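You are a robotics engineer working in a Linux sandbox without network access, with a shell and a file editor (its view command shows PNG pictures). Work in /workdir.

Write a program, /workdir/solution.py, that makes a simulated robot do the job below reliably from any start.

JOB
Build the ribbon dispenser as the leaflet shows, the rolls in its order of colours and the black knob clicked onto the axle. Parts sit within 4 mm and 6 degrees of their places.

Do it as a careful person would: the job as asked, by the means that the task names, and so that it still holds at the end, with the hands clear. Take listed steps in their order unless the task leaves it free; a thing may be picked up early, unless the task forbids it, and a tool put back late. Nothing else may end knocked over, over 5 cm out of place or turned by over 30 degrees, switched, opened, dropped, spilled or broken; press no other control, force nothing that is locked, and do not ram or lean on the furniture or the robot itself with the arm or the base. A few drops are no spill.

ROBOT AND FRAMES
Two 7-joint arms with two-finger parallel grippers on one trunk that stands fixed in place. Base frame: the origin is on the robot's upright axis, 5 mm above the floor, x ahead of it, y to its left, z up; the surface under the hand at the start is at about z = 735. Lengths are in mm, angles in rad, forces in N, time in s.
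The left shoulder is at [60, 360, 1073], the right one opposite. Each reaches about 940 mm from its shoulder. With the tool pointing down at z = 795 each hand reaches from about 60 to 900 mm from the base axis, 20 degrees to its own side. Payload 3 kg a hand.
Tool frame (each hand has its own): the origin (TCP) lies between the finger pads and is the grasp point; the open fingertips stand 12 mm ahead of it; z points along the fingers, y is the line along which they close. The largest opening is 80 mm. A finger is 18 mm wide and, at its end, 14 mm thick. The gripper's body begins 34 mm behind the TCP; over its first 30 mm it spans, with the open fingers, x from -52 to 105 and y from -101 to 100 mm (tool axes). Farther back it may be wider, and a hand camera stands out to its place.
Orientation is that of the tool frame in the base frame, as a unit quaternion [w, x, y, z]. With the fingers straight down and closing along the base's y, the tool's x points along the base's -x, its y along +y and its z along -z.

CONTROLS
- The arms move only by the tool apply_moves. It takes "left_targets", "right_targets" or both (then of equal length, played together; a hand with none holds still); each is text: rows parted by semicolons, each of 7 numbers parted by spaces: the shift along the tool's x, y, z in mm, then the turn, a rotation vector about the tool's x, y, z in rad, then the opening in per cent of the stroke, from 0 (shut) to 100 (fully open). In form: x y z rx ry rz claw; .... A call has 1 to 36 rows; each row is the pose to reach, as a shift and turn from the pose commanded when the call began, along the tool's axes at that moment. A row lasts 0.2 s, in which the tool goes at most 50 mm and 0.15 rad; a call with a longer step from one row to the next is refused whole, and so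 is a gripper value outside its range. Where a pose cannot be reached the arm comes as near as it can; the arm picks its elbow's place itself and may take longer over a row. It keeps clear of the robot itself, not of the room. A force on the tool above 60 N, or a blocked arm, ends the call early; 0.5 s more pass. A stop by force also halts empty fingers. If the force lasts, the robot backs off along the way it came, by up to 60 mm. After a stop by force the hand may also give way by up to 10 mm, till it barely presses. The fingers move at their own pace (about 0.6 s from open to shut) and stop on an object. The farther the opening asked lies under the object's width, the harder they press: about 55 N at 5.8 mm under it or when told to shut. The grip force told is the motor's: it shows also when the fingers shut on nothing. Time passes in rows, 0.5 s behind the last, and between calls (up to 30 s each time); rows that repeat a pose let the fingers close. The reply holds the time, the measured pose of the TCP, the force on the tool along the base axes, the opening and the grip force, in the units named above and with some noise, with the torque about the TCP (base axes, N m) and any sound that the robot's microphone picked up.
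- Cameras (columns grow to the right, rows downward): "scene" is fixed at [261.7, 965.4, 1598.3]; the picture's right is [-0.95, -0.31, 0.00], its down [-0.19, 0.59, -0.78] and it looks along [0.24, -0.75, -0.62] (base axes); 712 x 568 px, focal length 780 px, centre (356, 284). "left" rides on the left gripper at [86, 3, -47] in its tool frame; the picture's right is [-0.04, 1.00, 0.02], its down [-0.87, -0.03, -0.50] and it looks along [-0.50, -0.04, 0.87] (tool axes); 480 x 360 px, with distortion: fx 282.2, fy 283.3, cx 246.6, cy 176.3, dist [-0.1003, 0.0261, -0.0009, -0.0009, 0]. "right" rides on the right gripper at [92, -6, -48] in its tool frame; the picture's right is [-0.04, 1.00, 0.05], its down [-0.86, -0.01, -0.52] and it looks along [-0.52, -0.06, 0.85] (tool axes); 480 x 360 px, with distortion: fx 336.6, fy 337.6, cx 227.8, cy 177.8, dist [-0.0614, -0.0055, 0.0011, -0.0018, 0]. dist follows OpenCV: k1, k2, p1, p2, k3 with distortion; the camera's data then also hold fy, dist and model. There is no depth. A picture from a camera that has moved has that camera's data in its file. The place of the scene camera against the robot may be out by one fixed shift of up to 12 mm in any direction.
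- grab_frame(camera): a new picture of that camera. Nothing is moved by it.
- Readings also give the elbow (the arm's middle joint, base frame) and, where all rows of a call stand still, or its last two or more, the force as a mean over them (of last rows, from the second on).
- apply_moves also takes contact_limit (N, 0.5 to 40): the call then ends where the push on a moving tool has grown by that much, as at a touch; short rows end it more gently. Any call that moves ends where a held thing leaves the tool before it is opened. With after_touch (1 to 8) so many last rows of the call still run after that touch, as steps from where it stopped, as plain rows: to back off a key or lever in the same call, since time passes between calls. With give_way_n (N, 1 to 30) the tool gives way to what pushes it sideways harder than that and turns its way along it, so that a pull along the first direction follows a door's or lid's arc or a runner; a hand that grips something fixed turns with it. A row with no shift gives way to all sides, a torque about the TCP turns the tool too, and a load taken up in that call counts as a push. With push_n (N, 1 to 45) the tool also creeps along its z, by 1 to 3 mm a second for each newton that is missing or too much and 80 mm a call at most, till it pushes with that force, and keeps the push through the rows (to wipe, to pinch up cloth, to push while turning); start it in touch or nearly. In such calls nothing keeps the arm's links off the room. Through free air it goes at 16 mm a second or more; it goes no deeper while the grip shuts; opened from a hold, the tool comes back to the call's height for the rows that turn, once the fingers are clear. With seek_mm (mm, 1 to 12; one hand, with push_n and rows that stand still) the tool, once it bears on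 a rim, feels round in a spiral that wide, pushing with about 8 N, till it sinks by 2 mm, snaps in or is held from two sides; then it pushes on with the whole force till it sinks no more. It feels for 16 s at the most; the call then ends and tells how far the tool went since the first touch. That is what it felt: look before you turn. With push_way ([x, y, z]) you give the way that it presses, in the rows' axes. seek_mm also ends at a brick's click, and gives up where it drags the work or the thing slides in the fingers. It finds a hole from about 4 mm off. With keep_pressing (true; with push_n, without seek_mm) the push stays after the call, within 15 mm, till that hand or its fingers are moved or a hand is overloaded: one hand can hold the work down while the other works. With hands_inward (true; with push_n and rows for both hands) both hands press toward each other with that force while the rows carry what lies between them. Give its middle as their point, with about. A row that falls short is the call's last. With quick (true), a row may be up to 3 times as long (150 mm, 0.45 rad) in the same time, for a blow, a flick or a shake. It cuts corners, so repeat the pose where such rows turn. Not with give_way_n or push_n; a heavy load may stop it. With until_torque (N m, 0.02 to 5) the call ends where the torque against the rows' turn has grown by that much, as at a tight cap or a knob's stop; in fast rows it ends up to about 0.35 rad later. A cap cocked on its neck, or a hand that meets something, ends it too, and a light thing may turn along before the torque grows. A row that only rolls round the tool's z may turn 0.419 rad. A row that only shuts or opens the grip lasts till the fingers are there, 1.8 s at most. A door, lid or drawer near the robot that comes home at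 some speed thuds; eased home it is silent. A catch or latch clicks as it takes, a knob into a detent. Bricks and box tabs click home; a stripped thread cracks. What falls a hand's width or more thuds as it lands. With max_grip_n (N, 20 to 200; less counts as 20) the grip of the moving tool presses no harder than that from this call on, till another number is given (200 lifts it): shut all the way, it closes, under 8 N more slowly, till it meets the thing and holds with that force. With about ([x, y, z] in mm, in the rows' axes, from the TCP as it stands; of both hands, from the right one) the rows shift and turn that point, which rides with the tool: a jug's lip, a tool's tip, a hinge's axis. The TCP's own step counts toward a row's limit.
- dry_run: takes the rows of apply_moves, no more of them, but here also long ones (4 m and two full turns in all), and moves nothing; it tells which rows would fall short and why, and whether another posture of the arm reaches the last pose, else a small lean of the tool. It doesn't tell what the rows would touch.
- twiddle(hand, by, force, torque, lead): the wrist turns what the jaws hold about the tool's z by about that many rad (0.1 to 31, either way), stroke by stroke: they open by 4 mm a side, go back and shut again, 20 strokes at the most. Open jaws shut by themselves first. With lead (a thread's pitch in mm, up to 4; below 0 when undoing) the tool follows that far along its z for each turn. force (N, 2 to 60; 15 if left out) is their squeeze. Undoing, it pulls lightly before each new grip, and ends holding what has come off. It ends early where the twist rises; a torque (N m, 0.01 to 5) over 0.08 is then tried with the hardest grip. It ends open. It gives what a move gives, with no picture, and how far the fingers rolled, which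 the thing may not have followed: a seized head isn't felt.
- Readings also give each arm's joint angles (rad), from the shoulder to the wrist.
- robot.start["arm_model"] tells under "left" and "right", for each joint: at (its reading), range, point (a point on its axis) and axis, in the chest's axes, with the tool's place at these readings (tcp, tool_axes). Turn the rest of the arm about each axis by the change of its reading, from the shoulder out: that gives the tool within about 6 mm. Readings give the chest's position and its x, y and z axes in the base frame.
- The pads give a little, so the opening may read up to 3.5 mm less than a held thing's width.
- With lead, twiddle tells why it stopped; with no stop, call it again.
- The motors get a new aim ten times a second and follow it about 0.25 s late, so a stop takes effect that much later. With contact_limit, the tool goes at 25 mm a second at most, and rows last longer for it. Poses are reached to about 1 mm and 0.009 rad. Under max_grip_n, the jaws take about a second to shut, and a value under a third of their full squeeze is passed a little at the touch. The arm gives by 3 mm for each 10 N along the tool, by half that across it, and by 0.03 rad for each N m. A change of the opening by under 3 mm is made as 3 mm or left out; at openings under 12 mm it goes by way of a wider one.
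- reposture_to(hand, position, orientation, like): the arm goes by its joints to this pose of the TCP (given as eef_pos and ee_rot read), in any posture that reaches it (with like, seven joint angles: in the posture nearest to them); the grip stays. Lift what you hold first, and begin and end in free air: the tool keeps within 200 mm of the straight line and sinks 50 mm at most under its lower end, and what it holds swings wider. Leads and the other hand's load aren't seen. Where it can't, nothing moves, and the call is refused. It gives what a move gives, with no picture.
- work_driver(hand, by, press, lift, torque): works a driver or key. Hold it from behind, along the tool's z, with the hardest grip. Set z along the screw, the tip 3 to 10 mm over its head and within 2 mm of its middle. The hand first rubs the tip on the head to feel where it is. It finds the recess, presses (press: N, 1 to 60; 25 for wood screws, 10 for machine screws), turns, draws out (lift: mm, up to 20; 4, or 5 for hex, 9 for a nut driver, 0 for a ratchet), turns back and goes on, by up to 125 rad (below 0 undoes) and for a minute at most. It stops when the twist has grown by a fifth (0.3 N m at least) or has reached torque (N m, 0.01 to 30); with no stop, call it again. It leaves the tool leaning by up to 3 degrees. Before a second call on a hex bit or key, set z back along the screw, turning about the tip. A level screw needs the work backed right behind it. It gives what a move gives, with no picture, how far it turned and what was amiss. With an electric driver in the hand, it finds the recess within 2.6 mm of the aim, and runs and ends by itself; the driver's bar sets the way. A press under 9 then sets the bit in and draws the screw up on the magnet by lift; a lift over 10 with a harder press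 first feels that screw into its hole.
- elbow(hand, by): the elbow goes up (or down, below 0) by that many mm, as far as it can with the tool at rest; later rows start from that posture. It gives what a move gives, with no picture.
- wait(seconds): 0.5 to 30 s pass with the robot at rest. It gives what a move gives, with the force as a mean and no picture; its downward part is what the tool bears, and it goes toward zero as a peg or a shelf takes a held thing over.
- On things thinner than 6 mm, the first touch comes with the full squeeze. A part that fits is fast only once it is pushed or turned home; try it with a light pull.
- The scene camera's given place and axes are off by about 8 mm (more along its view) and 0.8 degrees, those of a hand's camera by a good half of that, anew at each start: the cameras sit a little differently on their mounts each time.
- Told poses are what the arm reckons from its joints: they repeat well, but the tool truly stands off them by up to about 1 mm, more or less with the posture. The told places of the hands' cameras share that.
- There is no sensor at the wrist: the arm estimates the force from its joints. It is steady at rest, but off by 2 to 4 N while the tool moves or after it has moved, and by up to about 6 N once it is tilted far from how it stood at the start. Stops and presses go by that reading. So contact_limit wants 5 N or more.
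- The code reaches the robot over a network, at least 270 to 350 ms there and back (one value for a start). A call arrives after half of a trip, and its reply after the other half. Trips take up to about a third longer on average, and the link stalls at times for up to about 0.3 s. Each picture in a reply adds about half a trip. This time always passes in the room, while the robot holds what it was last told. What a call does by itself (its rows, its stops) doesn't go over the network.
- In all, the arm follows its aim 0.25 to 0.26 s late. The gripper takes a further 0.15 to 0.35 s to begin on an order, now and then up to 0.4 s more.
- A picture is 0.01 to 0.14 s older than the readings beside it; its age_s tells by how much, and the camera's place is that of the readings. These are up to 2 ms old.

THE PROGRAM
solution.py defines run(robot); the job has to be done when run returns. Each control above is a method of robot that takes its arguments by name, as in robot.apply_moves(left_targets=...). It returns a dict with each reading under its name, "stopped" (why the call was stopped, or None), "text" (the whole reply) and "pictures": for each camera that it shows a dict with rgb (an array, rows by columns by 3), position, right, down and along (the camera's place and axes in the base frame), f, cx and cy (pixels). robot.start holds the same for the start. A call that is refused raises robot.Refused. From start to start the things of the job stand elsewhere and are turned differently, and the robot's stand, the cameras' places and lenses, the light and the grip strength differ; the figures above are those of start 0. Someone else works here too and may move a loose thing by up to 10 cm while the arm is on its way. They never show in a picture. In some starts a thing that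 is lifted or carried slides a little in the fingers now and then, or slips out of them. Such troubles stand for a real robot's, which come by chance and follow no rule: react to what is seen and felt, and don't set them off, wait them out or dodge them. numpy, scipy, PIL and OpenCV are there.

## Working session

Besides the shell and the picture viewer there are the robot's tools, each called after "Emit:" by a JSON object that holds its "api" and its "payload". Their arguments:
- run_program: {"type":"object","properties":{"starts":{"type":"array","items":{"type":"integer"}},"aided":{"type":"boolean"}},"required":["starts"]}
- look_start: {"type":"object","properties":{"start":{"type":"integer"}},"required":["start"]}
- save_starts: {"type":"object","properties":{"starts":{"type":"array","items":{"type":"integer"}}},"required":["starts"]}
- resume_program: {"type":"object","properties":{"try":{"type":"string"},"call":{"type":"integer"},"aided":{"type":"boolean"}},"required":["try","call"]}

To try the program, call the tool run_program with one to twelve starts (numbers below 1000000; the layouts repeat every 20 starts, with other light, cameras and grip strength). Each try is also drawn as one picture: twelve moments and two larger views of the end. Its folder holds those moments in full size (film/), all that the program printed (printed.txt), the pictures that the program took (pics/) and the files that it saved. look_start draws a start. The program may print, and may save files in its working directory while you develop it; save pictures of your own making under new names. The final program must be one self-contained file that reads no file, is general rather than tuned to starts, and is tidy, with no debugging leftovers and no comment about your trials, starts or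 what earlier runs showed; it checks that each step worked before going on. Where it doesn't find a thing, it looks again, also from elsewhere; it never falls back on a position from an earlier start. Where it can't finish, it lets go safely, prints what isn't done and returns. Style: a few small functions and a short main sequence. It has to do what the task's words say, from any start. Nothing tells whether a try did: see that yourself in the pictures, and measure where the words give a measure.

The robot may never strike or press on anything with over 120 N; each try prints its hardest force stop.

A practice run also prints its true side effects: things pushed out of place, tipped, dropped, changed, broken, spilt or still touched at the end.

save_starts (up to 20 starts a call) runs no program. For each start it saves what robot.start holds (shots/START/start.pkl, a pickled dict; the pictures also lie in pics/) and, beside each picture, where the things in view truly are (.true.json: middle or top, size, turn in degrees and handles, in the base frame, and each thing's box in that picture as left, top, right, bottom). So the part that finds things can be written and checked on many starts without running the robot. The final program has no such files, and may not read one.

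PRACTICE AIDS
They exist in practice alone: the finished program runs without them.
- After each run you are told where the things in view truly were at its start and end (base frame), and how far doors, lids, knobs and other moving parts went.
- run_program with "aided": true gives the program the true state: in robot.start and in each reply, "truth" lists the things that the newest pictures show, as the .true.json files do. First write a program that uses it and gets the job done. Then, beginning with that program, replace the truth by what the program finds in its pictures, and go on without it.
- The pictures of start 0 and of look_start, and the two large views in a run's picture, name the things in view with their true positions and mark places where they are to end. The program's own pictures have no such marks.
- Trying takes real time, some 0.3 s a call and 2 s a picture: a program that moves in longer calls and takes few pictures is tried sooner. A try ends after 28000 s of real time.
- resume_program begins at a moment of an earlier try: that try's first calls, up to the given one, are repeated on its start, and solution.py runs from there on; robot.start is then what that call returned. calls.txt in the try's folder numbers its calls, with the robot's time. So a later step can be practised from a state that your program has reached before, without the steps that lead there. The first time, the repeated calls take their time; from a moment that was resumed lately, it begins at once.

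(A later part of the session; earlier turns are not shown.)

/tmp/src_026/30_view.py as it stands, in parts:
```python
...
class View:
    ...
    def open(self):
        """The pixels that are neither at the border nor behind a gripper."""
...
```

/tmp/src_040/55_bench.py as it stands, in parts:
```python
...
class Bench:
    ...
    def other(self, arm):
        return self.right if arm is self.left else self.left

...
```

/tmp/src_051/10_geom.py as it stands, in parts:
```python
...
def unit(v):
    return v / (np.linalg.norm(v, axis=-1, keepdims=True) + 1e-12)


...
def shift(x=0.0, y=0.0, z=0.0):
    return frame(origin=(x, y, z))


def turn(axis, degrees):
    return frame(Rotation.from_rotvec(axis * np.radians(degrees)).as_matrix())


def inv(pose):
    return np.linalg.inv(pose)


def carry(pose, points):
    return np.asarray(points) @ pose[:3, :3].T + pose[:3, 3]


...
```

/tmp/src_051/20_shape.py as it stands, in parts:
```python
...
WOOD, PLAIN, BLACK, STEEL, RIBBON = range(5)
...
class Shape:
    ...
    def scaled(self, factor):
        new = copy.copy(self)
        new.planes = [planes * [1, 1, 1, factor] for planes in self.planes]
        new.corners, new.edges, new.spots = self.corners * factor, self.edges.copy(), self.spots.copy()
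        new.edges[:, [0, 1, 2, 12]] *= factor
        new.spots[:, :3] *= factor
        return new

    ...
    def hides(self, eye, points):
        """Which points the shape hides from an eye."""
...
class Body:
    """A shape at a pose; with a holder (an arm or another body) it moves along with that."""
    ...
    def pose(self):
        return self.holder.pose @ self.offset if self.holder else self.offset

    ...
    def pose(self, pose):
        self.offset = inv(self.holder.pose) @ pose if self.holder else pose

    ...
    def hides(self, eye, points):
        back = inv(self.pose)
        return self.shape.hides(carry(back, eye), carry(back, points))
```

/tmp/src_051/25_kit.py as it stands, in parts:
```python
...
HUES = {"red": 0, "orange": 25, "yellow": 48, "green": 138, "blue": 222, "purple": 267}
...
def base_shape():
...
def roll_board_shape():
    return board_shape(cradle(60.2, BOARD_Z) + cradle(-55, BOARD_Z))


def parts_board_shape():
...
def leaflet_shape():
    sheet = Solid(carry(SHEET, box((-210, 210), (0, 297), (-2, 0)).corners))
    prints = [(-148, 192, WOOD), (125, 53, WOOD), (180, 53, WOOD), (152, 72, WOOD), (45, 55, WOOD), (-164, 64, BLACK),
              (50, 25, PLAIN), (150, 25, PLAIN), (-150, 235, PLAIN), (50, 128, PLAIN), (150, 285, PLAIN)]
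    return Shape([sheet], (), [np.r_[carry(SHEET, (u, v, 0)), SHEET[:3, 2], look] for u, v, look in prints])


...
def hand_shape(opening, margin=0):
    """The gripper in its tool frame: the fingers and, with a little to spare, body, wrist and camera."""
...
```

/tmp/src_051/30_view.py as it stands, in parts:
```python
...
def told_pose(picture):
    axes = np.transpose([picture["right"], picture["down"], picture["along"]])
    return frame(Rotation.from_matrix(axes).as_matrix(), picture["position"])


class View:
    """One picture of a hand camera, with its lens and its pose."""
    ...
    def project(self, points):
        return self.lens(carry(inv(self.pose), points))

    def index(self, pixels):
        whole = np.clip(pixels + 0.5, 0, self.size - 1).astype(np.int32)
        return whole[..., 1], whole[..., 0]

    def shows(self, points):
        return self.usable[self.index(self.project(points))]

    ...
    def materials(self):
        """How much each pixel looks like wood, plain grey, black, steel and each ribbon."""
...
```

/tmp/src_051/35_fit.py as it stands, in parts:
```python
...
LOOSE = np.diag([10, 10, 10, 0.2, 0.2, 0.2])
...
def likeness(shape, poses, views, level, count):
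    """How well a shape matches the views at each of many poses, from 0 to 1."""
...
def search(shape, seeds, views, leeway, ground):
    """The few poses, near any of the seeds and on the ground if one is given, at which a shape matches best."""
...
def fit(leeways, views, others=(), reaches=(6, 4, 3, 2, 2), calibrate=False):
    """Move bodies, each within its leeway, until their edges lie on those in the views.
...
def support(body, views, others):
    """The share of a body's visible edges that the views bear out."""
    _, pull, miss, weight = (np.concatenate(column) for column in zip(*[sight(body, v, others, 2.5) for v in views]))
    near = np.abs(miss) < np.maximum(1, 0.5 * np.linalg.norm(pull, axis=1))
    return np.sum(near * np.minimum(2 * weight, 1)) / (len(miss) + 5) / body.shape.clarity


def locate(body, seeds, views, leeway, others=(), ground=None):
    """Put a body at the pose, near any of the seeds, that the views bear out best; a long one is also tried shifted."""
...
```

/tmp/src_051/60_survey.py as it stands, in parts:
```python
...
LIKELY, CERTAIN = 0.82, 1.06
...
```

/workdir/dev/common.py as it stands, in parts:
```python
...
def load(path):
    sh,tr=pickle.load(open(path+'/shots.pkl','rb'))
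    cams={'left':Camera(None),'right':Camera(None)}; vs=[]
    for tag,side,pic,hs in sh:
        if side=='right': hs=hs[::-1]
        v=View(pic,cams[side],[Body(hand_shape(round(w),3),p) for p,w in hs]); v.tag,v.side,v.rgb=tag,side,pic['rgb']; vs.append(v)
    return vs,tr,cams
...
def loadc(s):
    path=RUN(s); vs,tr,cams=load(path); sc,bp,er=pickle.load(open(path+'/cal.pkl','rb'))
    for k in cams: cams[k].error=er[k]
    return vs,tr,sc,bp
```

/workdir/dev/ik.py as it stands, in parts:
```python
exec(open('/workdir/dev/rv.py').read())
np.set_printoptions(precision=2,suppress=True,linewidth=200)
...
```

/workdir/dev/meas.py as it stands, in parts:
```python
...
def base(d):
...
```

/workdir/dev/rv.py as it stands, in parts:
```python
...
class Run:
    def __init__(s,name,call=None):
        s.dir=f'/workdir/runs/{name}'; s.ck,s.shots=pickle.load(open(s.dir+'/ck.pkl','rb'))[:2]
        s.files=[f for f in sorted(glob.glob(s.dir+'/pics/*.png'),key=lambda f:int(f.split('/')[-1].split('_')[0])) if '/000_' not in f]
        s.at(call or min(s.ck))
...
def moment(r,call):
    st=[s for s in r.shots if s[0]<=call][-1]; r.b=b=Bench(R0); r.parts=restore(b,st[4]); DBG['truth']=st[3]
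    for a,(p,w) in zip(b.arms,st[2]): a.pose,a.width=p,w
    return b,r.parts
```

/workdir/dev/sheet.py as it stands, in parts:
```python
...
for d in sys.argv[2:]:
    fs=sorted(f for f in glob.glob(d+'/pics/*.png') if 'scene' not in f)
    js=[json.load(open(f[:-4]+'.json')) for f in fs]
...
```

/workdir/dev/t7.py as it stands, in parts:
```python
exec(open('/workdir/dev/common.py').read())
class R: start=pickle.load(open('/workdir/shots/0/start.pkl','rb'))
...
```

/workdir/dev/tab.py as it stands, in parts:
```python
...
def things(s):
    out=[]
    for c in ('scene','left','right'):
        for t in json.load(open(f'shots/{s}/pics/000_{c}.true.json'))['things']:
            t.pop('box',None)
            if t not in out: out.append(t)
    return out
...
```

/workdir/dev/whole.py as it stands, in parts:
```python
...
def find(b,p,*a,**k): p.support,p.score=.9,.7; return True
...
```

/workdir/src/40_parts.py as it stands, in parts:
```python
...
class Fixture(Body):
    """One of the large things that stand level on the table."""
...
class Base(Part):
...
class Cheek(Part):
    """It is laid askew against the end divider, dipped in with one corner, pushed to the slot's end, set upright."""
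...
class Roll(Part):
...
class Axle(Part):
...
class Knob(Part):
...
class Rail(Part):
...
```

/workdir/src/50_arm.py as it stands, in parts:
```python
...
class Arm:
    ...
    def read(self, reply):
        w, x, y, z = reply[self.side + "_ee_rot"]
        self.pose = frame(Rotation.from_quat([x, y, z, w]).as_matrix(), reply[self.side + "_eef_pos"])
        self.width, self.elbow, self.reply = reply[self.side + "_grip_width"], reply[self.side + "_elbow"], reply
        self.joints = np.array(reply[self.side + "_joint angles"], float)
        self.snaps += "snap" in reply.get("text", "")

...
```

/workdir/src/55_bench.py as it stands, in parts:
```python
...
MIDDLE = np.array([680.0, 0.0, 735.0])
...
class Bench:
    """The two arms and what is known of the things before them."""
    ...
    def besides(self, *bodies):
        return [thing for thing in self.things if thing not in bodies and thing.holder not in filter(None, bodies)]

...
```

View /tmp/s.png

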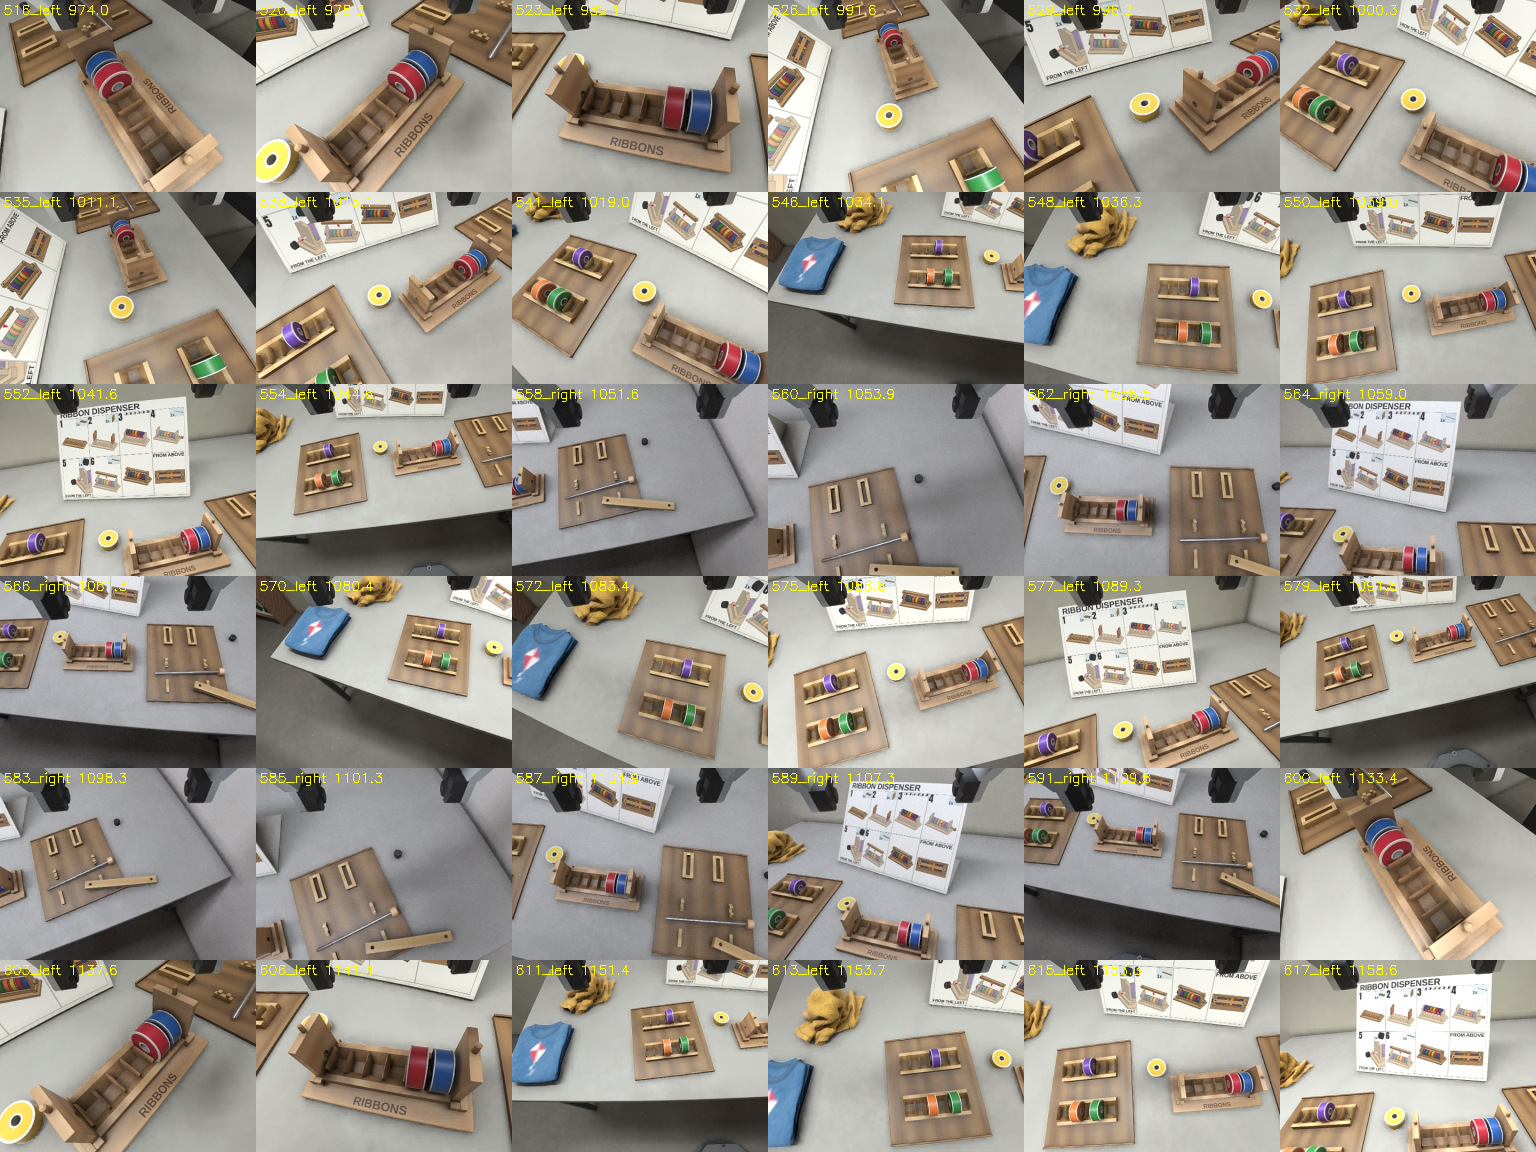

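```bash
cd /workdir && cat > dev/un.py <<'E'
# offline bench for a run of the final build (no checkpoints)
exec(open('/workdir/dev/common.py').read())
import json
def log(*a):
    if VERBOSE: print(*[(f"{x.name} s{x.support:.2f} sc{x.score:.2f} {x.pose[:3,3].round()} {x.pose[:3,0]}" if isinstance(x,Body) else '' if isinstance(x,list) and x and isinstance(x[0],View) else x) for x in a])
VERBOSE=True
class U:
    def __init__(s,name):
        s.dir=f'/workdir/runs/{name}'; n=name.split('start')[1]
        class R: start=pickle.load(open(f'/workdir/shots/{n}/start.pkl','rb'))
        s.b=Bench(R)
        s.files={int(f.split('/')[-1].split('_')[0]):f for f in glob.glob(s.dir+'/pics/*.png') if '/000_' not in f}
        s.nums=sorted(s.files)
    def view(s,n):
        f=s.files[n]; arm=s.b.left if 'left' in f else s.b.right
        pic=json.load(open(f[:-4]+'.json')); pic['rgb']=cv2.imread(f)[...,::-1]
        v=View(pic,arm.camera,[Body(hand_shape(80,3),told_pose(pic)@inv(arm.camera.mount)),Body(hand_shape(80,3),arm.other.home)]); v.rgb,v.n,v.side=pic['rgb'],n,arm.side
        return v
    def views(s,a,b): return [s.view(n) for n in s.nums if a<=n<=b]
    def calibrate(s):
        b=s.b; p=s.dir+'/cal.pkl'
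        if not os.path.exists(p):
            vs=[s.view(n) for n in s.nums[:24]]
            rough=Fixture("base",base_shape().scaled(.96),MIDDLE); find(b,rough,vs[:10],300,heights=range(-15,25)); b.table=rough.pose[2,3]
            lf=Fixture("leaflet",leaflet_shape(),MIDDLE+300*X); find(b,lf,vs[3:10:5],300,heights=(-12,-6,0,6))
            sc=.96*calibrate(rough,[v for v in vs if v.shows(rough.pose[:3,3])]); b.table=rough.pose[2,3]
            bs=[Fixture("board",sh.scaled(sc),MIDDLE+300*side*Y) for sh,side in ((roll_board_shape(),1),(parts_board_shape(),-1))]
            for x in bs: find(b,x,vs[:10],300,heights=(0,))
            fit({lf:LOOSE},vs[:10])
            pickle.dump((sc,rough.pose,lf.pose,[x.pose for x in bs],[(a.camera.error,np.median(a.camera.greys,0)) for a in b.arms]),open(p,'wb'))
        sc,bp,lp,bps,cams=pickle.load(open(p,'rb'))
        b.scale,b.table=sc,bp[2,3]
        b.base,b.leaflet,b.boards=Base(sc),Fixture("leaflet",leaflet_shape(),X),[Fixture("board",roll_board_shape().scaled(sc),X),Fixture("board",parts_board_shape().scaled(sc),X)]
        b.things=[b.base,b.leaflet,*b.boards]
        for t,q in zip(b.things,[bp,lp,*bps]): t.pose=q
        for a,(e,g) in zip(b.arms,cams): a.camera.error,a.camera.greys=e,[g]*20
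        return b
    def seat(s,*parts):
        for p in parts: p.holder,p.offset=s.b.base,p.seat; s.b.things.append(p)
def case203():
    u=U('052_start203'); b=u.calibrate(); sc=b.scale; vs=u.views(924,945)
    b.base.pose=shift(615,13,b.table)@turn(Z,-95); find(b,b.base,u.views(894,900)+vs[2:3],25,heights=(0,))
    C=list(HUES); u.seat(Cheek(sc,-1),Cheek(sc,1),Axle(sc),*[Roll(sc,C.index(c),i) for i,c in enumerate("purple orange blue green yellow red".split())])
    r=Rail(sc); r.pose=shift(746,-23,737); find(b,r,vs,25,r.rests)
    k=Knob(sc); k.pose=shift(640,-150,900); b.things.append(k); return u,b,k
def case206():
    u=U('052_start206'); b=u.calibrate(); sc=b.scale
    b.base.pose=shift(594,4,b.table)@turn(Z,-90); find(b,b.base,u.views(516,523),25,heights=(0,))
    C=list(HUES); u.seat(Cheek(sc,-1),Cheek(sc,1),Roll(sc,C.index('red'),4),Roll(sc,C.index('blue'),5))
    k=Roll(sc,C.index('yellow'),3); k.pose=shift(640,150,900); b.things.append(k); return u,b,k
E
cat > /tmp/t1.py <<'E'
exec(open('/workdir/dev/un.py').read())
u,b,k=case206()
for a,z,r in ((526,532,25),(535,541,150),(546,566,300)):
    vs=u.views(a,z); k.pose=shift(640,150,900)
    find(b,k,vs,r,(*k.rests*3,*k.leanings))
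vs=u.views(526,541)+u.views(562,562); k.pose=shift(640,150,900); LIKELY=0
def f2():
    before=k.pose
    locate(k,np.array([shift(x,y,b.table+10)@turn(Y,90) for x in range(600,700,4) for y in range(100,200,4)]),vs,LOOSE,b.things)
f2(); print(k.pose[:3,3],k.support,k.score)
for v in vs:
    sp=k.shape.spots; P=carry(k.pose,sp[:,:3]); N=sp[:,3:6]@k.pose[:3,:3].T; ok=(unit(v.pose[:3,3]-P)*N).sum(1)>.3
    at=v.index(v.project(P[ok])); hsv=cv2.cvtColor(v.image+0.02,cv2.COLOR_RGB2HSV)
    print(v.n,v.camera.greys[-1],[(tuple(map(int,r)),int(h[0]),round(float(h[1]),2),round(float(m),1)) for r,h,m in zip(v.rgb[at],hsv[at],v.materials[RIBBON+2][at])][::2])
E
cat > /tmp/t2.py <<'E'
exec(open('/workdir/dev/un.py').read())
u,b,k=case203()
for a,z,r in ((924,945,300),(960,980,600),(1031,1051,300)):
    vs=u.views(a,z); k.pose=shift(640,-150,900)
    find(b,k,vs,r,(*k.rests*3,*k.leanings))
    k.pose=shift(673,-39,742); find(b,k,vs,10,(*k.rests*3,*k.leanings))
    print([ (v.n,round(float(likeness(k.shape,k.pose[None],[v],1,300)[0]),2),round(float(support(k,[v],b.things)),2)) for v in vs if v.shows(k.pose[:3,3])])
for a,z,r,p in ((950,956,150,(490,-200)),(985,991,150,(490,-180)),(1000,1006,25,(300,-200))):
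    vs=u.views(a,z); k.pose=shift(*p,745); find(b,k,vs,r,(*k.rests*3,*k.leanings))
E
(python3 /tmp/t1.py > /tmp/t1.txt 2>&1 &) ; python3 /tmp/t2.py; sleep 5; cat /tmp/t1.txt
```

```text
find base s0.52 sc0.58 [606.  55. 732.] [ 0.95 -0.32 -0.  ] True 300 
find leaflet s0.88 sc0.64 [ 982. -114.  721.] [ 0.06 -1.    0.  ] True 300 
find board s0.68 sc0.52 [660. 282. 729.] [-0.11 -0.99  0.  ] True 300 
find board s0.71 sc0.48 [ 673. -268.  730.] [-0.08 -1.    0.  ] True 300 
find base s0.58 sc0.37 [623.  12. 729.] [-0.09 -1.    0.  ] True 25 
find rail s0.99 sc0.77 [746. -24. 735.] [-0.3   0.95 -0.  ] True 25 
find knob s0.68 sc0.42 [ 473. -349.  740.] [0.95 0.05 0.31] True 300 
find knob s0.90 sc0.25 [672. -39. 740.] [ 0.82  0.58 -0.  ] True 10 
[(928, 0.26, 0.78), (930, 0.09, 0.68), (932, 0.02, 0.79), (936, 0.0, 0.0), (938, 0.39, 0.86), (940, 0.38, 0.8), (943, 0.18, 0.73), (945, 0.15, 0.74)]
find knob s0.60 sc0.45 [ 461. -169.  755.] [0.94 0.05 0.35] True 600 
find knob s0.93 sc0.15 [672. -39. 740.] [0.83 0.55 0.  ] False 10 
[(964, 0.16, 0.28), (966, 0.04, 0.33), (968, 0.01, 0.14), (972, 0.0, 0.0), (974, 0.25, 0.66), (976, 0.2, 0.42), (978, 0.13, 0.33), (980, 0.05, 0.35)]
find knob s0.62 sc0.42 [457. 125. 739.] [0.97 0.03 0.25] True 300 
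find knob s0.88 sc0.27 [673. -39. 740.] [0.83 0.55 0.02] True 10 
[(1031, 0.0, 0.81), (1035, 0.3, 0.89), (1037, 0.2, 0.75), (1039, 0.06, 0.81), (1043, 0.0, 0.64), (1045, 0.37, 0.68), (1047, 0.34, 0.8), (1049, 0.28, 0.74), (1051, 0.19, 0.73)]
find knob s0.43 sc0.21 [ 421. -356.  738.] [0.91 0.42 0.  ] False 150 
find knob s0.32 sc0.22 [ 412. -333.  747.] [ 0.9   0.44 -0.02] False 150 
find knob s0.28 sc0.22 [ 277. -220.  780.] [-0.38 -0.01  0.92] False 25 
find base s0.81 sc0.59 [540.  -6. 722.] [ 0.99  0.16 -0.  ] True 300 
find leaflet s0.84 sc0.52 [913.  64. 729.] [-0.23 -0.97 -0.  ] True 300 
find board s0.78 sc0.53 [616. 315. 737.] [ 0.03 -1.    0.  ] True 300 
find board s0.82 sc0.56 [ 592. -255.  738.] [-0.01 -1.    0.  ] True 300 
find base s0.73 sc0.46 [602.   1. 736.] [-0. -1. -0.] True 25 
find yellow roll s1.11 sc0.11 [660. 136. 746.] [-0.04  0.02 -1.  ] False 25 
find yellow roll s1.09 sc0.07 [660. 135. 745.] [-0.05  0.02 -1.  ] False 150 
find yellow roll s1.00 sc0.03 [661. 135. 745.] [-0.04  0.01 -1.  ] False 300 
[660.23 135.41 745.42] 1.0959028826709605 0.0753893452879012
526 [196. 197. 191.] [((162, 142, 96), 41, 0.31, 0.0), ((254, 239, 92), 54, 0.61, 0.5), ((255, 224, 78), 49, 0.67, 0.7)]
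529 [196. 197. 191.] [((117, 94, 49), 38, 0.53, 0.1), ((149, 121, 59), 40, 0.57, 0.3), ((249, 224, 98), 49, 0.58, 0.4), ((249, 219, 91), 48, 0.61, 0.5)]
532 [196. 197. 191.] [((88, 71, 41), 36, 0.46, 0.0), ((147, 138, 119), 34, 0.14, 0.0), ((254, 230, 96), 50, 0.6, 0.4), ((250, 210, 76), 45, 0.67, 0.7)]
535 [196. 197. 191.] [((173, 159, 124), 41, 0.24, 0.0), ((250, 216, 84), 47, 0.64, 0.6), ((238, 200, 69), 46, 0.69, 0.8)]
538 [196. 197. 191.] [((157, 145, 122), 38, 0.18, 0.0), ((140, 124, 89), 40, 0.25, 0.0), ((255, 244, 108), 55, 0.55, 0.2), ((255, 235, 98), 52, 0.59, 0.4)]
541 [196. 197. 191.] [((80, 67, 46), 35, 0.29, 0.0), ((113, 103, 82), 37, 0.18, 0.0), ((255, 235, 102), 51, 0.58, 0.3), ((253, 216, 81), 46, 0.66, 0.7)]
562 [169.  170.5 174. ] [((101, 84, 50), 39, 0.44, 0.0), ((209, 189, 169), 30, 0.21, 0.0), ((226, 204, 97), 49, 0.57, 0.3), ((223, 201, 92), 49, 0.59, 0.4)]
```

```bash
cd /workdir && cp -r src /tmp/src_052 && ls -t dev | head -60 | tr '\n' ' '; echo; ls -d runs/*/ck.pkl | wc -l; ls -d runs/04[2-9]*/ck.pkl runs/05*/ck.pkl | sed 's#runs/##;s#/ck.pkl##' | tr '\n' ' '; echo; grep -h " find " runs/04[2-9]*/log.txt runs/05*/log.txt | awk '{for(i=1;i<=NF;i++) if($i=="True"||$i=="False"){print $i,$(i+1)}}' | sort | uniq -c; grep -n "def free_places" -A22 src/70_plan.py; grep -n "wall" src/*.py | cut -c1-170
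```

```text
un.py ls_pics.py whole.py top.py ik.py debug.py fake.py res.py sheet.py final.sh o2.txt o1.txt t10.py t9s.sh t9.py t7.py tr.sh t11.py ex6.py cal.py moved.py a.png lg.sh rv.py t5.py ex5.py lr.sh ed.py t8.py mk.sh undef.py common.py b.png t6.py t4.py t3.py l0.png l10.png p.png r.png t2.py par.sh t1.py meas.py shape_old.py ex4.py m2.py ex2.py ex3.py m1.py v0.py c.png mm.py ex1.py lib0.py tab.py m_right.png m_left.png m_scene.png mont.py 
105
042_start135 042_start136 042_start137 042_start138 042_start201 042_start204 045_start137 045_start143 045_start146 045_start149 045_start150 045_start156 046_start132 046_start146 046_start148 046_start151 046_start154 046_start159 047_start148 047_start160 047_start161 047_start162 047_start164 047_start165 048_start160 048_start161 048_start172 048_start175 048_start177 050_start160 050_start180 050_start182 050_start185 050_start188 051_start160 051_start180 051_start186 051_start194 051_start196 
      2 False 150
      2 False 230
     14 False 25
      5 False 300
      3 False 360
      3 False 420
      1 False 600
     12 True 150
    428 True 230
    586 True 25
    165 True 300
      1 True 600
43:def free_places(bench, part, relief, turns, step):
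44-    """Poses in which a part would lie on level ground with room around it."""
45-    grid = np.mgrid[420:850:step, -450:451:step, 0:1].reshape(3, -1).T
46-    grid, places = grid[inland(bench, grid) > 25], []
47-    for pose in turns:
48-        poses = np.array([shift(*point) for point in grid]) @ pose
49-        flat = np.float32(carry(pose, part.points[::3]) * [1, 1, 0] @ pose[:3, :3])
50-        low, high = -relief.gaps(poses, flat).max(1), -relief.wide.gaps(poses, flat).min(1)
51-        poses[:, 2, 3] = high - carry(pose, part.shape.corners)[:, 2].min()
52-        within = inland(bench, grid[:, None] + carry(pose, flat[::3])).min(1) > 0
53-        places += list(poses[within & (high - low < 0.5)])
54-    return np.reshape(places, (-1, 4, 4))
55-
56-
57-def stopovers(bench, part, relief):
58-    """Places to put a part down for a new grasp; first as it will lie there, then tilted either way."""
59-    turns = [turn(Z, yaw) @ rest for yaw in range(0, 360, 30) for rest in part.rests
60-             if yaw == 0 or not (part.round and abs(rest[2, 0]) > 0.9)]
61-    lying = free_places(bench, part, relief, turns, 50)
62-    if len(lying) < 15 * len(turns):
63-        lying = free_places(bench, part, relief, turns, 25)
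64-    costs = np.hypot(lying[:, 0, 3] - 550, lying[:, 1, 3] / 2) / 50 + peril(bench, lying)
65-    lying = lying[np.argsort(costs, kind="stable")[:30 * len(turns)]]
src/50_arm.py:75:        self.wall, self.missed, self.snaps = shift(y=620 * self.sign), [], 0
src/50_arm.py:111:        """How far points are from the wall on this arm's side."""
src/50_arm.py:112:        return -self.sign * carry(inv(self.wall), points)[..., 1]
src/50_arm.py:180:        """Go through the targets as far as the elbow keeps off the wall; true if nothing stopped the arm."""
src/50_arm.py:221:        """Swing the elbow aside if it would come near the wall along poses; true if it will then keep off it."""
src/60_survey.py:51:def find_walls(bench, views):
src/60_survey.py:52:    """Find the table's edge on each side, well beyond the things on it; a wall is taken to stand there."""
src/60_survey.py:64:        arm.wall = lines[np.argmax(np.maximum(sums[0] / (sums[1] + 15), 0.4))]
src/60_survey.py:65:        log("wall", arm.wall[1, 3], heading(arm.wall[:, 0]), (sums[0] / (sums[1] + 15)).max())
src/60_survey.py:75:    find_walls(bench, views)
src/60_survey.py:125:    find_walls(bench, views)
src/70_plan.py:32:        if abs(arm.wall[1, 3]) < FAR_OFF:
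src/70_plan.py:33:            known.append(carry(arm.wall, carry(inv(arm.wall), board.corners) * X))
```

```bash
cd /workdir && sed -n 1,42p src/70_plan.py; grep -H " find " runs/04[2-9]*/log.txt runs/05*/log.txt | grep -v "leaflet\|board" | grep -E "False|True (150|600)" | sed 's#runs/##;s#/log.txt:##' | cut -c1-150; echo; grep -h " find " runs/04[2-9]*/log.txt runs/05*/log.txt | grep True | python3 -c "
import sys,re,collections,numpy as np
d=collections.defaultdict(list)
for l in sys.stdin:
    m=re.search(r'find (.*?) s([\d.]+) .*?True (\d+) ([\d.]+) \[.*?\] \[(.*?)\]',l)
    flat=abs(float(m[5].split()[2]))>.7
    d[m[1].replace('left ','').replace('right ',''),m[3],flat].append((float(m[2]),float(m[4])))
for k,v in sorted(d.items()): v=np.array(v); print(k,len(v),'sup',np.percentile(v[:,0],[0,50]).round(2),'score',np.percentile(v[:,1],[0,50]).round(2))
"
```

```text
# ---------------------------------------------------------------- choosing grasps and places

REGRASP, SAFE_INLAND = 12.0, 115.0
LANE = np.float32([(x, y, 20) for x in range(-170, 350, 6) for y in range(-45, 46, 9)])


def effort(arm, relief, tools, width):
    """What it costs an arm to open or close its hand at each of these poses; infinite where it cannot."""
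    lean, tilt = np.degrees(np.arccos(-0.9999 * tools[..., 2, 2])), np.abs(tools[..., 2, 1])
    cost = np.where((lean < 53) & (tilt < 0.55), (lean / 35) ** 2 + 25 * tilt, np.inf)
    cost[cost > cost.min(-1, keepdims=True) + 3] = np.inf
    fair = tools[cost < np.inf]
    room = relief.vast.gaps(SAME[None], arm.underside(fair))[0]
    cost[cost < np.inf] += arm.strain(fair) + np.where(room > 0, 3 * ramp(room, 30, 0), np.inf)
    for ground, penalty in ((relief, np.inf), (relief.roomy, 2), (relief.wide, 1)):
        cost[cost < np.inf] += np.where(ground.clears(tools[cost < np.inf], hand_points(width), 0.4), 0, penalty)
    return cost


def holds(bench, relief, part, poses, grips):
    """For each arm, grasp and pose of a part: the least effort, and the twin of the pose that gives it."""
    alike = poses[..., None, :, :] @ np.array(part.twins)
    costs = np.array([[effort(arm, relief, alike @ grasp, width) + cost for grasp, width, cost in grips]
                      for arm in bench.arms])
    return costs.min(-1), np.array(part.twins)[costs.argmin(-1)]


def inland(bench, points):
    """How far points lie within the ground between the things on the table and the edges seen beside them."""
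    known = [body.corners for body in (bench.base, bench.leaflet, *bench.boards)]
    for arm, board in zip(bench.arms, bench.boards):
        if abs(arm.wall[1, 3]) < FAR_OFF:
            known.append(carry(arm.wall, carry(inv(arm.wall), board.corners) * X))
    lines = ConvexHull(np.vstack(known)[:, :2]).equations
    return -(points[..., :2] @ lines[:, :2].T + lines[:, 2]).max(-1)


def peril(bench, poses):
    """The cost of working so near the table's edge that a part which slips may roll off."""
    return (np.maximum(SAFE_INLAND - inland(bench, poses[..., :3, 3]), 0) / 45) ** 2


042_start137[134 302s] find base s0.34 e[-10.9  -9.5   8.1] False 25 0.26 [712.1 -24.  740.1] [-0.6  0.8 -0. ]
042_start137[143 319s] find base s0.92 e[ 0.8 -0.4  0. ] True 150 0.68 [724.2 -15.5 732. ] [-0.67  0.74  0.  ]
042_start137[219 471s] find left cheek s0.52 e[  5.5  18.2 -18.8] False 25 0.26 [ 724.  -364.9  758.5] [ 0.09  0.04 -0.99]
042_start137[229 490s] find left cheek s0.88 e[ 0.  -1.2 -0.6] True 150 0.45 [ 737.  -316.2  771.2] [0.27 0.96 0.01]
042_start138[191 418s] find left cheek s0.64 e[-164.   464.9  -24.8] False 25 0.00 [654.   -5.7 753.2] [-0.14 -0.   -0.99]
042_start138[200 436s] find left cheek s0.64 e[-164.4  399.   -24.6] False 150 0.00 [653.5 -82.4 753.6] [-0.15 -0.03 -0.99]
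042_start138[226 482s] find left cheek s0.63 e[-166.5  489.1  -22.9] False 300 0.00 [651.1  18.5 755.9] [-0.11  0.13 -0.98]
042_start138[250 528s] find left cheek s0.72 e[ 103.  1038.3  -31.1] True 600 0.43 [924.3 566.5 746.2] [-0.18 -0.02 -0.98]
042_start138[259 549s] find left cheek s0.58 e[ 122.5 1041.3  -39.7] True 150 0.37 [936.8 569.3 738.5] [-0.01  0.05 -1.  ]
046_start146[626 1296s] find knob s0.44 e[-5.2  2.6  6.1] False 25 0.33 [ 600.8 -305.4  758.1] [-0.49 -0.81 -0.32]
046_start146[636 1316s] find knob s0.85 e[-1.9 -0.2 -0.1] True 150 0.42 [ 604.1 -308.2  751.9] [0.75 0.66 0.01]
046_start148[158 292s] find base s0.45 False 300 0.29 [721.3 294.2 758.3] [-0.19 -0.98 -0.  ]
046_start148[182 332s] find base s0.43 False 360 0.28 [732.6 288.3 748.5] [-0.19 -0.98 -0.  ]
046_start148[206 378s] find base s0.69 False 420 0.00 [614.   73.2 745.3] [-0.87 -0.49  0.  ]
046_start148[230 420s] find base s0.45 False 300 0.30 [720.4 293.3 758.8] [-0.19 -0.98  0.  ]
046_start148[254 465s] find base s0.42 False 360 0.27 [733.  287.1 748.7] [-0.2  -0.98  0.  ]
046_start148[278 508s] find base s0.42 False 420 0.26 [725.  290.  750.2] [-0.19 -0.98 -0.  ]
047_start160[103 202s] find red roll s1.07 e[-0.2 -0.4  1.3] False 230 0.11 [644.8 321.6 766.3] [-0.06  1.   -0.02]
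047_start160[117 248s] find red roll s0.93 e[ 0.8 -1.8 -0.1] False 230 0.13 [645.8 320.2 764.9] [ 0.04 -0.99  0.09]
047_start160[303 641s] find red roll s0.40 e[ 0.8 -0.9  2.9] False 25 0.06 [645.8 321.1 767.9] [-0.1  -0.98 -0.15]
047_start160[312 661s] find red roll s1.09 e[-0.6 -0.   1.5] False 150 0.09 [644.4 322.  766.5] [ 0.06 -1.    0.01]
047_start160[338 706s] find red roll s1.09 e[-0.5 -0.7  1.4] False 300 0.10 [644.5 321.3 766.4] [ 0.04 -1.    0.03]
047_start160[362 750s] find red roll s1.06 e[-0.5 -0.3  1. ] False 600 0.11 [644.5 321.7 766. ] [ 0.06 -1.    0.  ]
047_start161[186 390s] find left cheek s0.59 e[ -5.3  34.5 -26.2] False 25 0.19 [ 722.  -296.8  740.8] [-0.03  0.07 -1.  ]
047_start161[196 410s] find left cheek s0.51 e[-0.9  0.3 11.5] True 150 0.33 [ 728.8 -324.2  777.9] [ 0.06 -0.09 -0.99]
047_start161[206 430s] find left cheek s0.39 e[-10.   12.8   3.4] False 25 0.29 [ 724.5 -320.4  772. ] [ 0.3  -0.19 -0.94]
047_start161[262 529s] find left cheek s0.45 e[ -8.3   9.2 -23.2] False 25 0.19 [ 721.6 -315.1  743.8] [ 0.02  0.01 -1.  ]
047_start161[272 547s] find left cheek s0.50 e[  5.1  -7.6 -13.4] True 150 0.33 [ 734.8 -332.1  752.8] [ 0.16 -0.09 -0.98]
047_start161[281 566s] find left cheek s0.43 e[ -4.6   0.  -18.7] False 25 0.33 [ 729.2 -333.7  749.4] [ 0.17 -0.16 -0.97]
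047_start161[303 606s] find left cheek s0.44 e[ -5.6  -0.3 -19.6] False 25 0.33 [ 728.2 -334.1  748.4] [ 0.17 -0.14 -0.98]
047_start161[313 625s] find left cheek s0.54 e[  4.8  -7.8 -15. ] True 150 0.34 [ 734.4 -332.2  751.6] [ 0.03 -0.08 -1.  ]
047_start161[322 644s] find left cheek s0.47 e[  3.6  -8.  -14.8] False 25 0.26 [ 733.4 -332.4  751.6] [ 0.05 -0.1  -0.99]
047_start161[370 722s] find left cheek s0.50 e[ -1.3   2.2 -13.3] False 25 0.28 [ 732.9 -331.3  755. ] [ 0.11 -0.22 -0.97]
047_start161[380 740s] find left cheek s0.53 e[  4.5  -7.5 -15.5] True 150 0.32 [ 734.2 -331.9  751.1] [ 0.04 -0.07 -1.  ]
047_start161[390 760s] find left cheek s0.44 e[ -1.7   0.8 -17.8] False 25 0.28 [ 732.7 -332.7  749.9] [-0.09 -0.18 -0.98]
050_start180[608 1274s] find knob s0.30 e[-0.7 98.2  9.7] False 25 0.00 [553.3 -92.8 754.7] [ 0.98 -0.12  0.14]
050_start180[618 1290s] find knob s0.95 e[ 0.2 -0.2 -1.2] True 150 0.57 [ 554.2 -191.2  743.8] [ 0.99  0.17 -0.01]
051_start186[944 1861s] find base s0.88 e[0.1 0.5 0.5] True 150 0.38 [603.1  72.9 737.5] [-0.34 -0.94  0.  ]
051_start194[515 1096s] find axle s0.54 e[246.6 326.3 119.8] True 150 0.33 [1003.6 -107.7  880.8] [-0.45  0.89  0.06]
051_start194[552 1162s] find axle s0.75 e[-0.6  0.9 -4.1] True 150 0.53 [ 756.4 -433.1  756.9] [ 0.03 -1.    0.04]

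('axle', '150', False) 2 sup [0.54 0.64] score [0.33 0.43]
('axle', '230', False) 39 sup [0.7  0.82] score [0.36 0.58]
('axle', '25', False) 53 sup [0.61 0.77] score [0.3  0.59]
('axle', '300', False) 1 sup [0.76 0.76] score [0.44 0.44]
('base', '150', False) 2 sup [0.88 0.9 ] score [0.38 0.53]
('base', '25', False) 88 sup [0.77 0.92] score [0.24 0.64]
('base', '300', False) 43 sup [0.54 0.8 ] score [0.44 0.59]
('blue roll', '230', False) 39 sup [0.84 1.05] score [0.32 0.42]
('blue roll', '25', False) 38 sup [0.77 1.02] score [0.4  0.45]
('blue roll', '25', True) 1 sup [1.18 1.18] score [0.53 0.53]
('board', '300', False) 78 sup [0.67 0.76] score [0.4  0.55]
('cheek', '150', False) 1 sup [0.88 0.88] score [0.45 0.45]
('cheek', '150', True) 5 sup [0.5  0.53] score [0.32 0.33]
('cheek', '230', False) 78 sup [0.82 0.88] score [0.38 0.5 ]
('cheek', '25', False) 77 sup [0.84 0.91] score [0.37 0.53]
('cheek', '25', True) 9 sup [0.51 0.55] score [0.33 0.38]
('cheek', '600', True) 1 sup [0.72 0.72] score [0.43 0.43]
('green roll', '230', False) 39 sup [0.89 1.04] score [0.26 0.34]
('green roll', '25', False) 37 sup [0.86 1.  ] score [0.29 0.38]
('knob', '150', False) 2 sup [0.85 0.9 ] score [0.42 0.5 ]
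('knob', '230', True) 39 sup [0.63 0.97] score [0.2 0.6]
('knob', '25', False) 47 sup [0.74 0.87] score [0.43 0.61]
('knob', '25', True) 42 sup [0.78 0.92] score [0.39 0.51]
('leaflet', '300', False) 43 sup [0.78 0.9 ] score [0.46 0.56]
('orange roll', '230', False) 39 sup [0.88 1.04] score [0.28 0.39]
('orange roll', '25', False) 38 sup [0.72 0.98] score [0.36 0.46]
('purple roll', '230', False) 39 sup [0.83 1.05] score [0.32 0.4 ]
('purple roll', '25', False) 37 sup [0.84 1.03] score [0.38 0.44]
('rail', '230', False) 39 sup [0.68 0.94] score [0.39 0.68]
('rail', '25', False) 45 sup [0.92 0.99] score [0.47 0.7 ]
('red roll', '230', False) 38 sup [0.88 1.05] score [0.26 0.37]
('red roll', '25', False) 37 sup [0.88 1.  ] score [0.13 0.41]
('yellow roll', '230', False) 39 sup [0.84 1.03] score [0.18 0.38]
('yellow roll', '25', False) 37 sup [0.88 1.02] score [0.32 0.45]
```

```bash
cd /workdir && cat > /tmp/c1.py <<'E'
exec(open('/workdir/dev/rv.py').read())
out=[]
for d in sys.argv[2:]:
    r=Run(d); ss=[s for s in r.shots if s[4] is not None]
    for s in ss[:len(ss)*2//3:5]:
        b,parts=moment(r,s[0]); v,=r.views(s[0]); hsv=cv2.cvtColor(v.image+0.02,cv2.COLOR_RGB2HSV); eye=v.pose[:3,3]
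        for p in [b.base,*b.boards,*parts]:
            if p not in b.things or p.holder is None and p not in (b.base,*b.boards): continue
            sp=p.shape.spots; P=carry(p.pose,sp[:,:3]); N=sp[:,3:6]@p.pose[:3,:3].T; c=(unit(eye-P)*N).sum(1); c[~N.any(1)]=1
            ok=(c>.3)&v.shows(P)
            for o in b.besides(p)+v.hands[1:]: ok[ok]=~o.hides(eye,P[ok]+2*unit(eye-P[ok]))
            at=v.index(v.project(P[ok]))
            for q,cc,h in zip(sp[ok],c[ok],hsv[at]): out.append((int(d[-3:]),v.side=='left',q[6],abs(q[3])>.5,cc,*h,p in b.boards))
np.save(sys.argv[1],np.array(out,float))
E
R=$(ls -d runs/04[5-9]*/ck.pkl runs/05*/ck.pkl | sed 's#runs/##;s#/ck.pkl##' | grep -v 046_start148)
(python3 /tmp/c1.py /tmp/ca.npy $(echo "$R" | awk 'NR%2') &
python3 /tmp/c1.py /tmp/cb.npy $(echo "$R" | awk 'NR%2==0'); wait)
python3 - <<'E'
import numpy as np,cv2
np.set_printoptions(precision=2,suppress=True,linewidth=200)
A=np.vstack([np.load('/tmp/ca.npy'),np.load('/tmp/cb.npy')]); A[:,5]=(A[:,5]+60)%360-60
q=[5,25,50,75,95]
def show(n,m): print(f"{n:18s}",m.sum(),'hue',np.percentile(A[m,5],q).round(),'sat',np.percentile(A[m,6],q),'val',np.percentile(A[m,7],q))
show('wood',(A[:,2]==0)&(A[:,8]==0)); show('board',(A[:,2]==0)&(A[:,8]==1)); show('black',A[:,2]==2)
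for i,n in enumerate("red orange yellow green blue purple".split()):
    m=A[:,2]==4+i
    show(n+' face',m&(A[:,3]==1)); show(n+' side<.6',m&(A[:,3]==0)&(A[:,4]<.6)); show(n+' side>.6',m&(A[:,3]==0)&(A[:,4]>.6))
E
```

```text
wood               5397 hue [26. 29. 31. 34. 37.] sat [0.26 0.35 0.4  0.45 0.53] val [0.43 0.62 0.79 0.94 1.14]
board              1489 hue [17. 22. 25. 28. 32.] sat [0.21 0.3  0.36 0.39 0.45] val [0.52 0.63 0.71 0.79 0.93]
black              827 hue [-36.  24. 229. 245. 277.] sat [0.02 0.06 0.08 0.11 0.33] val [0.15 0.2  0.27 0.35 0.54]
red face           215 hue [-6. -3.  2.  6. 13.] sat [0.22 0.68 0.71 0.75 0.79] val [0.16 0.43 0.54 0.62 0.81]
red side<.6        342 hue [-6. -2.  2.  8. 14.] sat [0.38 0.6  0.67 0.71 0.77] val [0.38 0.57 0.74 0.91 1.17]
red side>.6        339 hue [-7. -4. -0.  4.  9.] sat [0.5  0.66 0.71 0.74 0.81] val [0.48 0.63 0.78 0.93 1.19]
orange face        255 hue [16. 20. 22. 25. 29.] sat [0.37 0.7  0.73 0.78 0.86] val [0.32 0.47 0.57 0.66 0.84]
orange side<.6     345 hue [19. 22. 25. 27. 31.] sat [0.5  0.66 0.73 0.78 0.84] val [0.4  0.58 0.84 1.09 1.32]
orange side>.6     441 hue [20. 22. 25. 27. 32.] sat [0.56 0.68 0.74 0.78 0.86] val [0.52 0.81 0.96 1.13 1.34]
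yellow face        216 hue [34. 41. 43. 45. 48.] sat [0.25 0.73 0.77 0.83 0.89] val [0.35 0.47 0.59 0.75 1.  ]
yellow side<.6     321 hue [38. 42. 46. 49. 57.] sat [0.45 0.64 0.71 0.78 0.88] val [0.47 0.62 0.95 1.16 1.4 ]
yellow side>.6     355 hue [43. 46. 47. 49. 53.] sat [0.59 0.71 0.77 0.82 0.89] val [0.52 0.8  0.98 1.14 1.35]
green face         256 hue [ 90. 124. 130. 134. 142.] sat [0.21 0.43 0.48 0.51 0.56] val [0.16 0.28 0.35 0.42 0.58]
green side<.6      353 hue [ 86. 111. 134. 138. 143.] sat [0.22 0.37 0.45 0.51 0.59] val [0.28 0.37 0.54 0.68 0.85]
green side>.6      342 hue [131. 136. 138. 142. 145.] sat [0.36 0.48 0.53 0.57 0.62] val [0.34 0.45 0.57 0.69 0.88]
blue face          173 hue [218. 223. 224. 226. 230.] sat [0.21 0.55 0.59 0.63 0.67] val [0.22 0.35 0.44 0.52 0.71]
blue side<.6       330 hue [221. 224. 226. 231. 247.] sat [0.21 0.39 0.57 0.64 0.71] val [0.31 0.41 0.69 0.91 1.23]
blue side>.6       461 hue [220. 222. 224. 226. 229.] sat [0.44 0.59 0.65 0.7  0.73] val [0.38 0.62 0.8  0.96 1.21]
purple face        369 hue [ 28. 269. 272. 275. 283.] sat [0.13 0.46 0.5  0.54 0.58] val [0.25 0.33 0.39 0.48 0.7 ]
purple side<.6     411 hue [-39. 261. 264. 269. 292.] sat [0.22 0.37 0.48 0.56 0.61] val [0.28 0.38 0.72 0.89 1.12]
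purple side>.6     523 hue [259. 262. 264. 266. 286.] sat [0.39 0.5  0.55 0.6  0.64] val [0.28 0.58 0.79 0.95 1.16]
```

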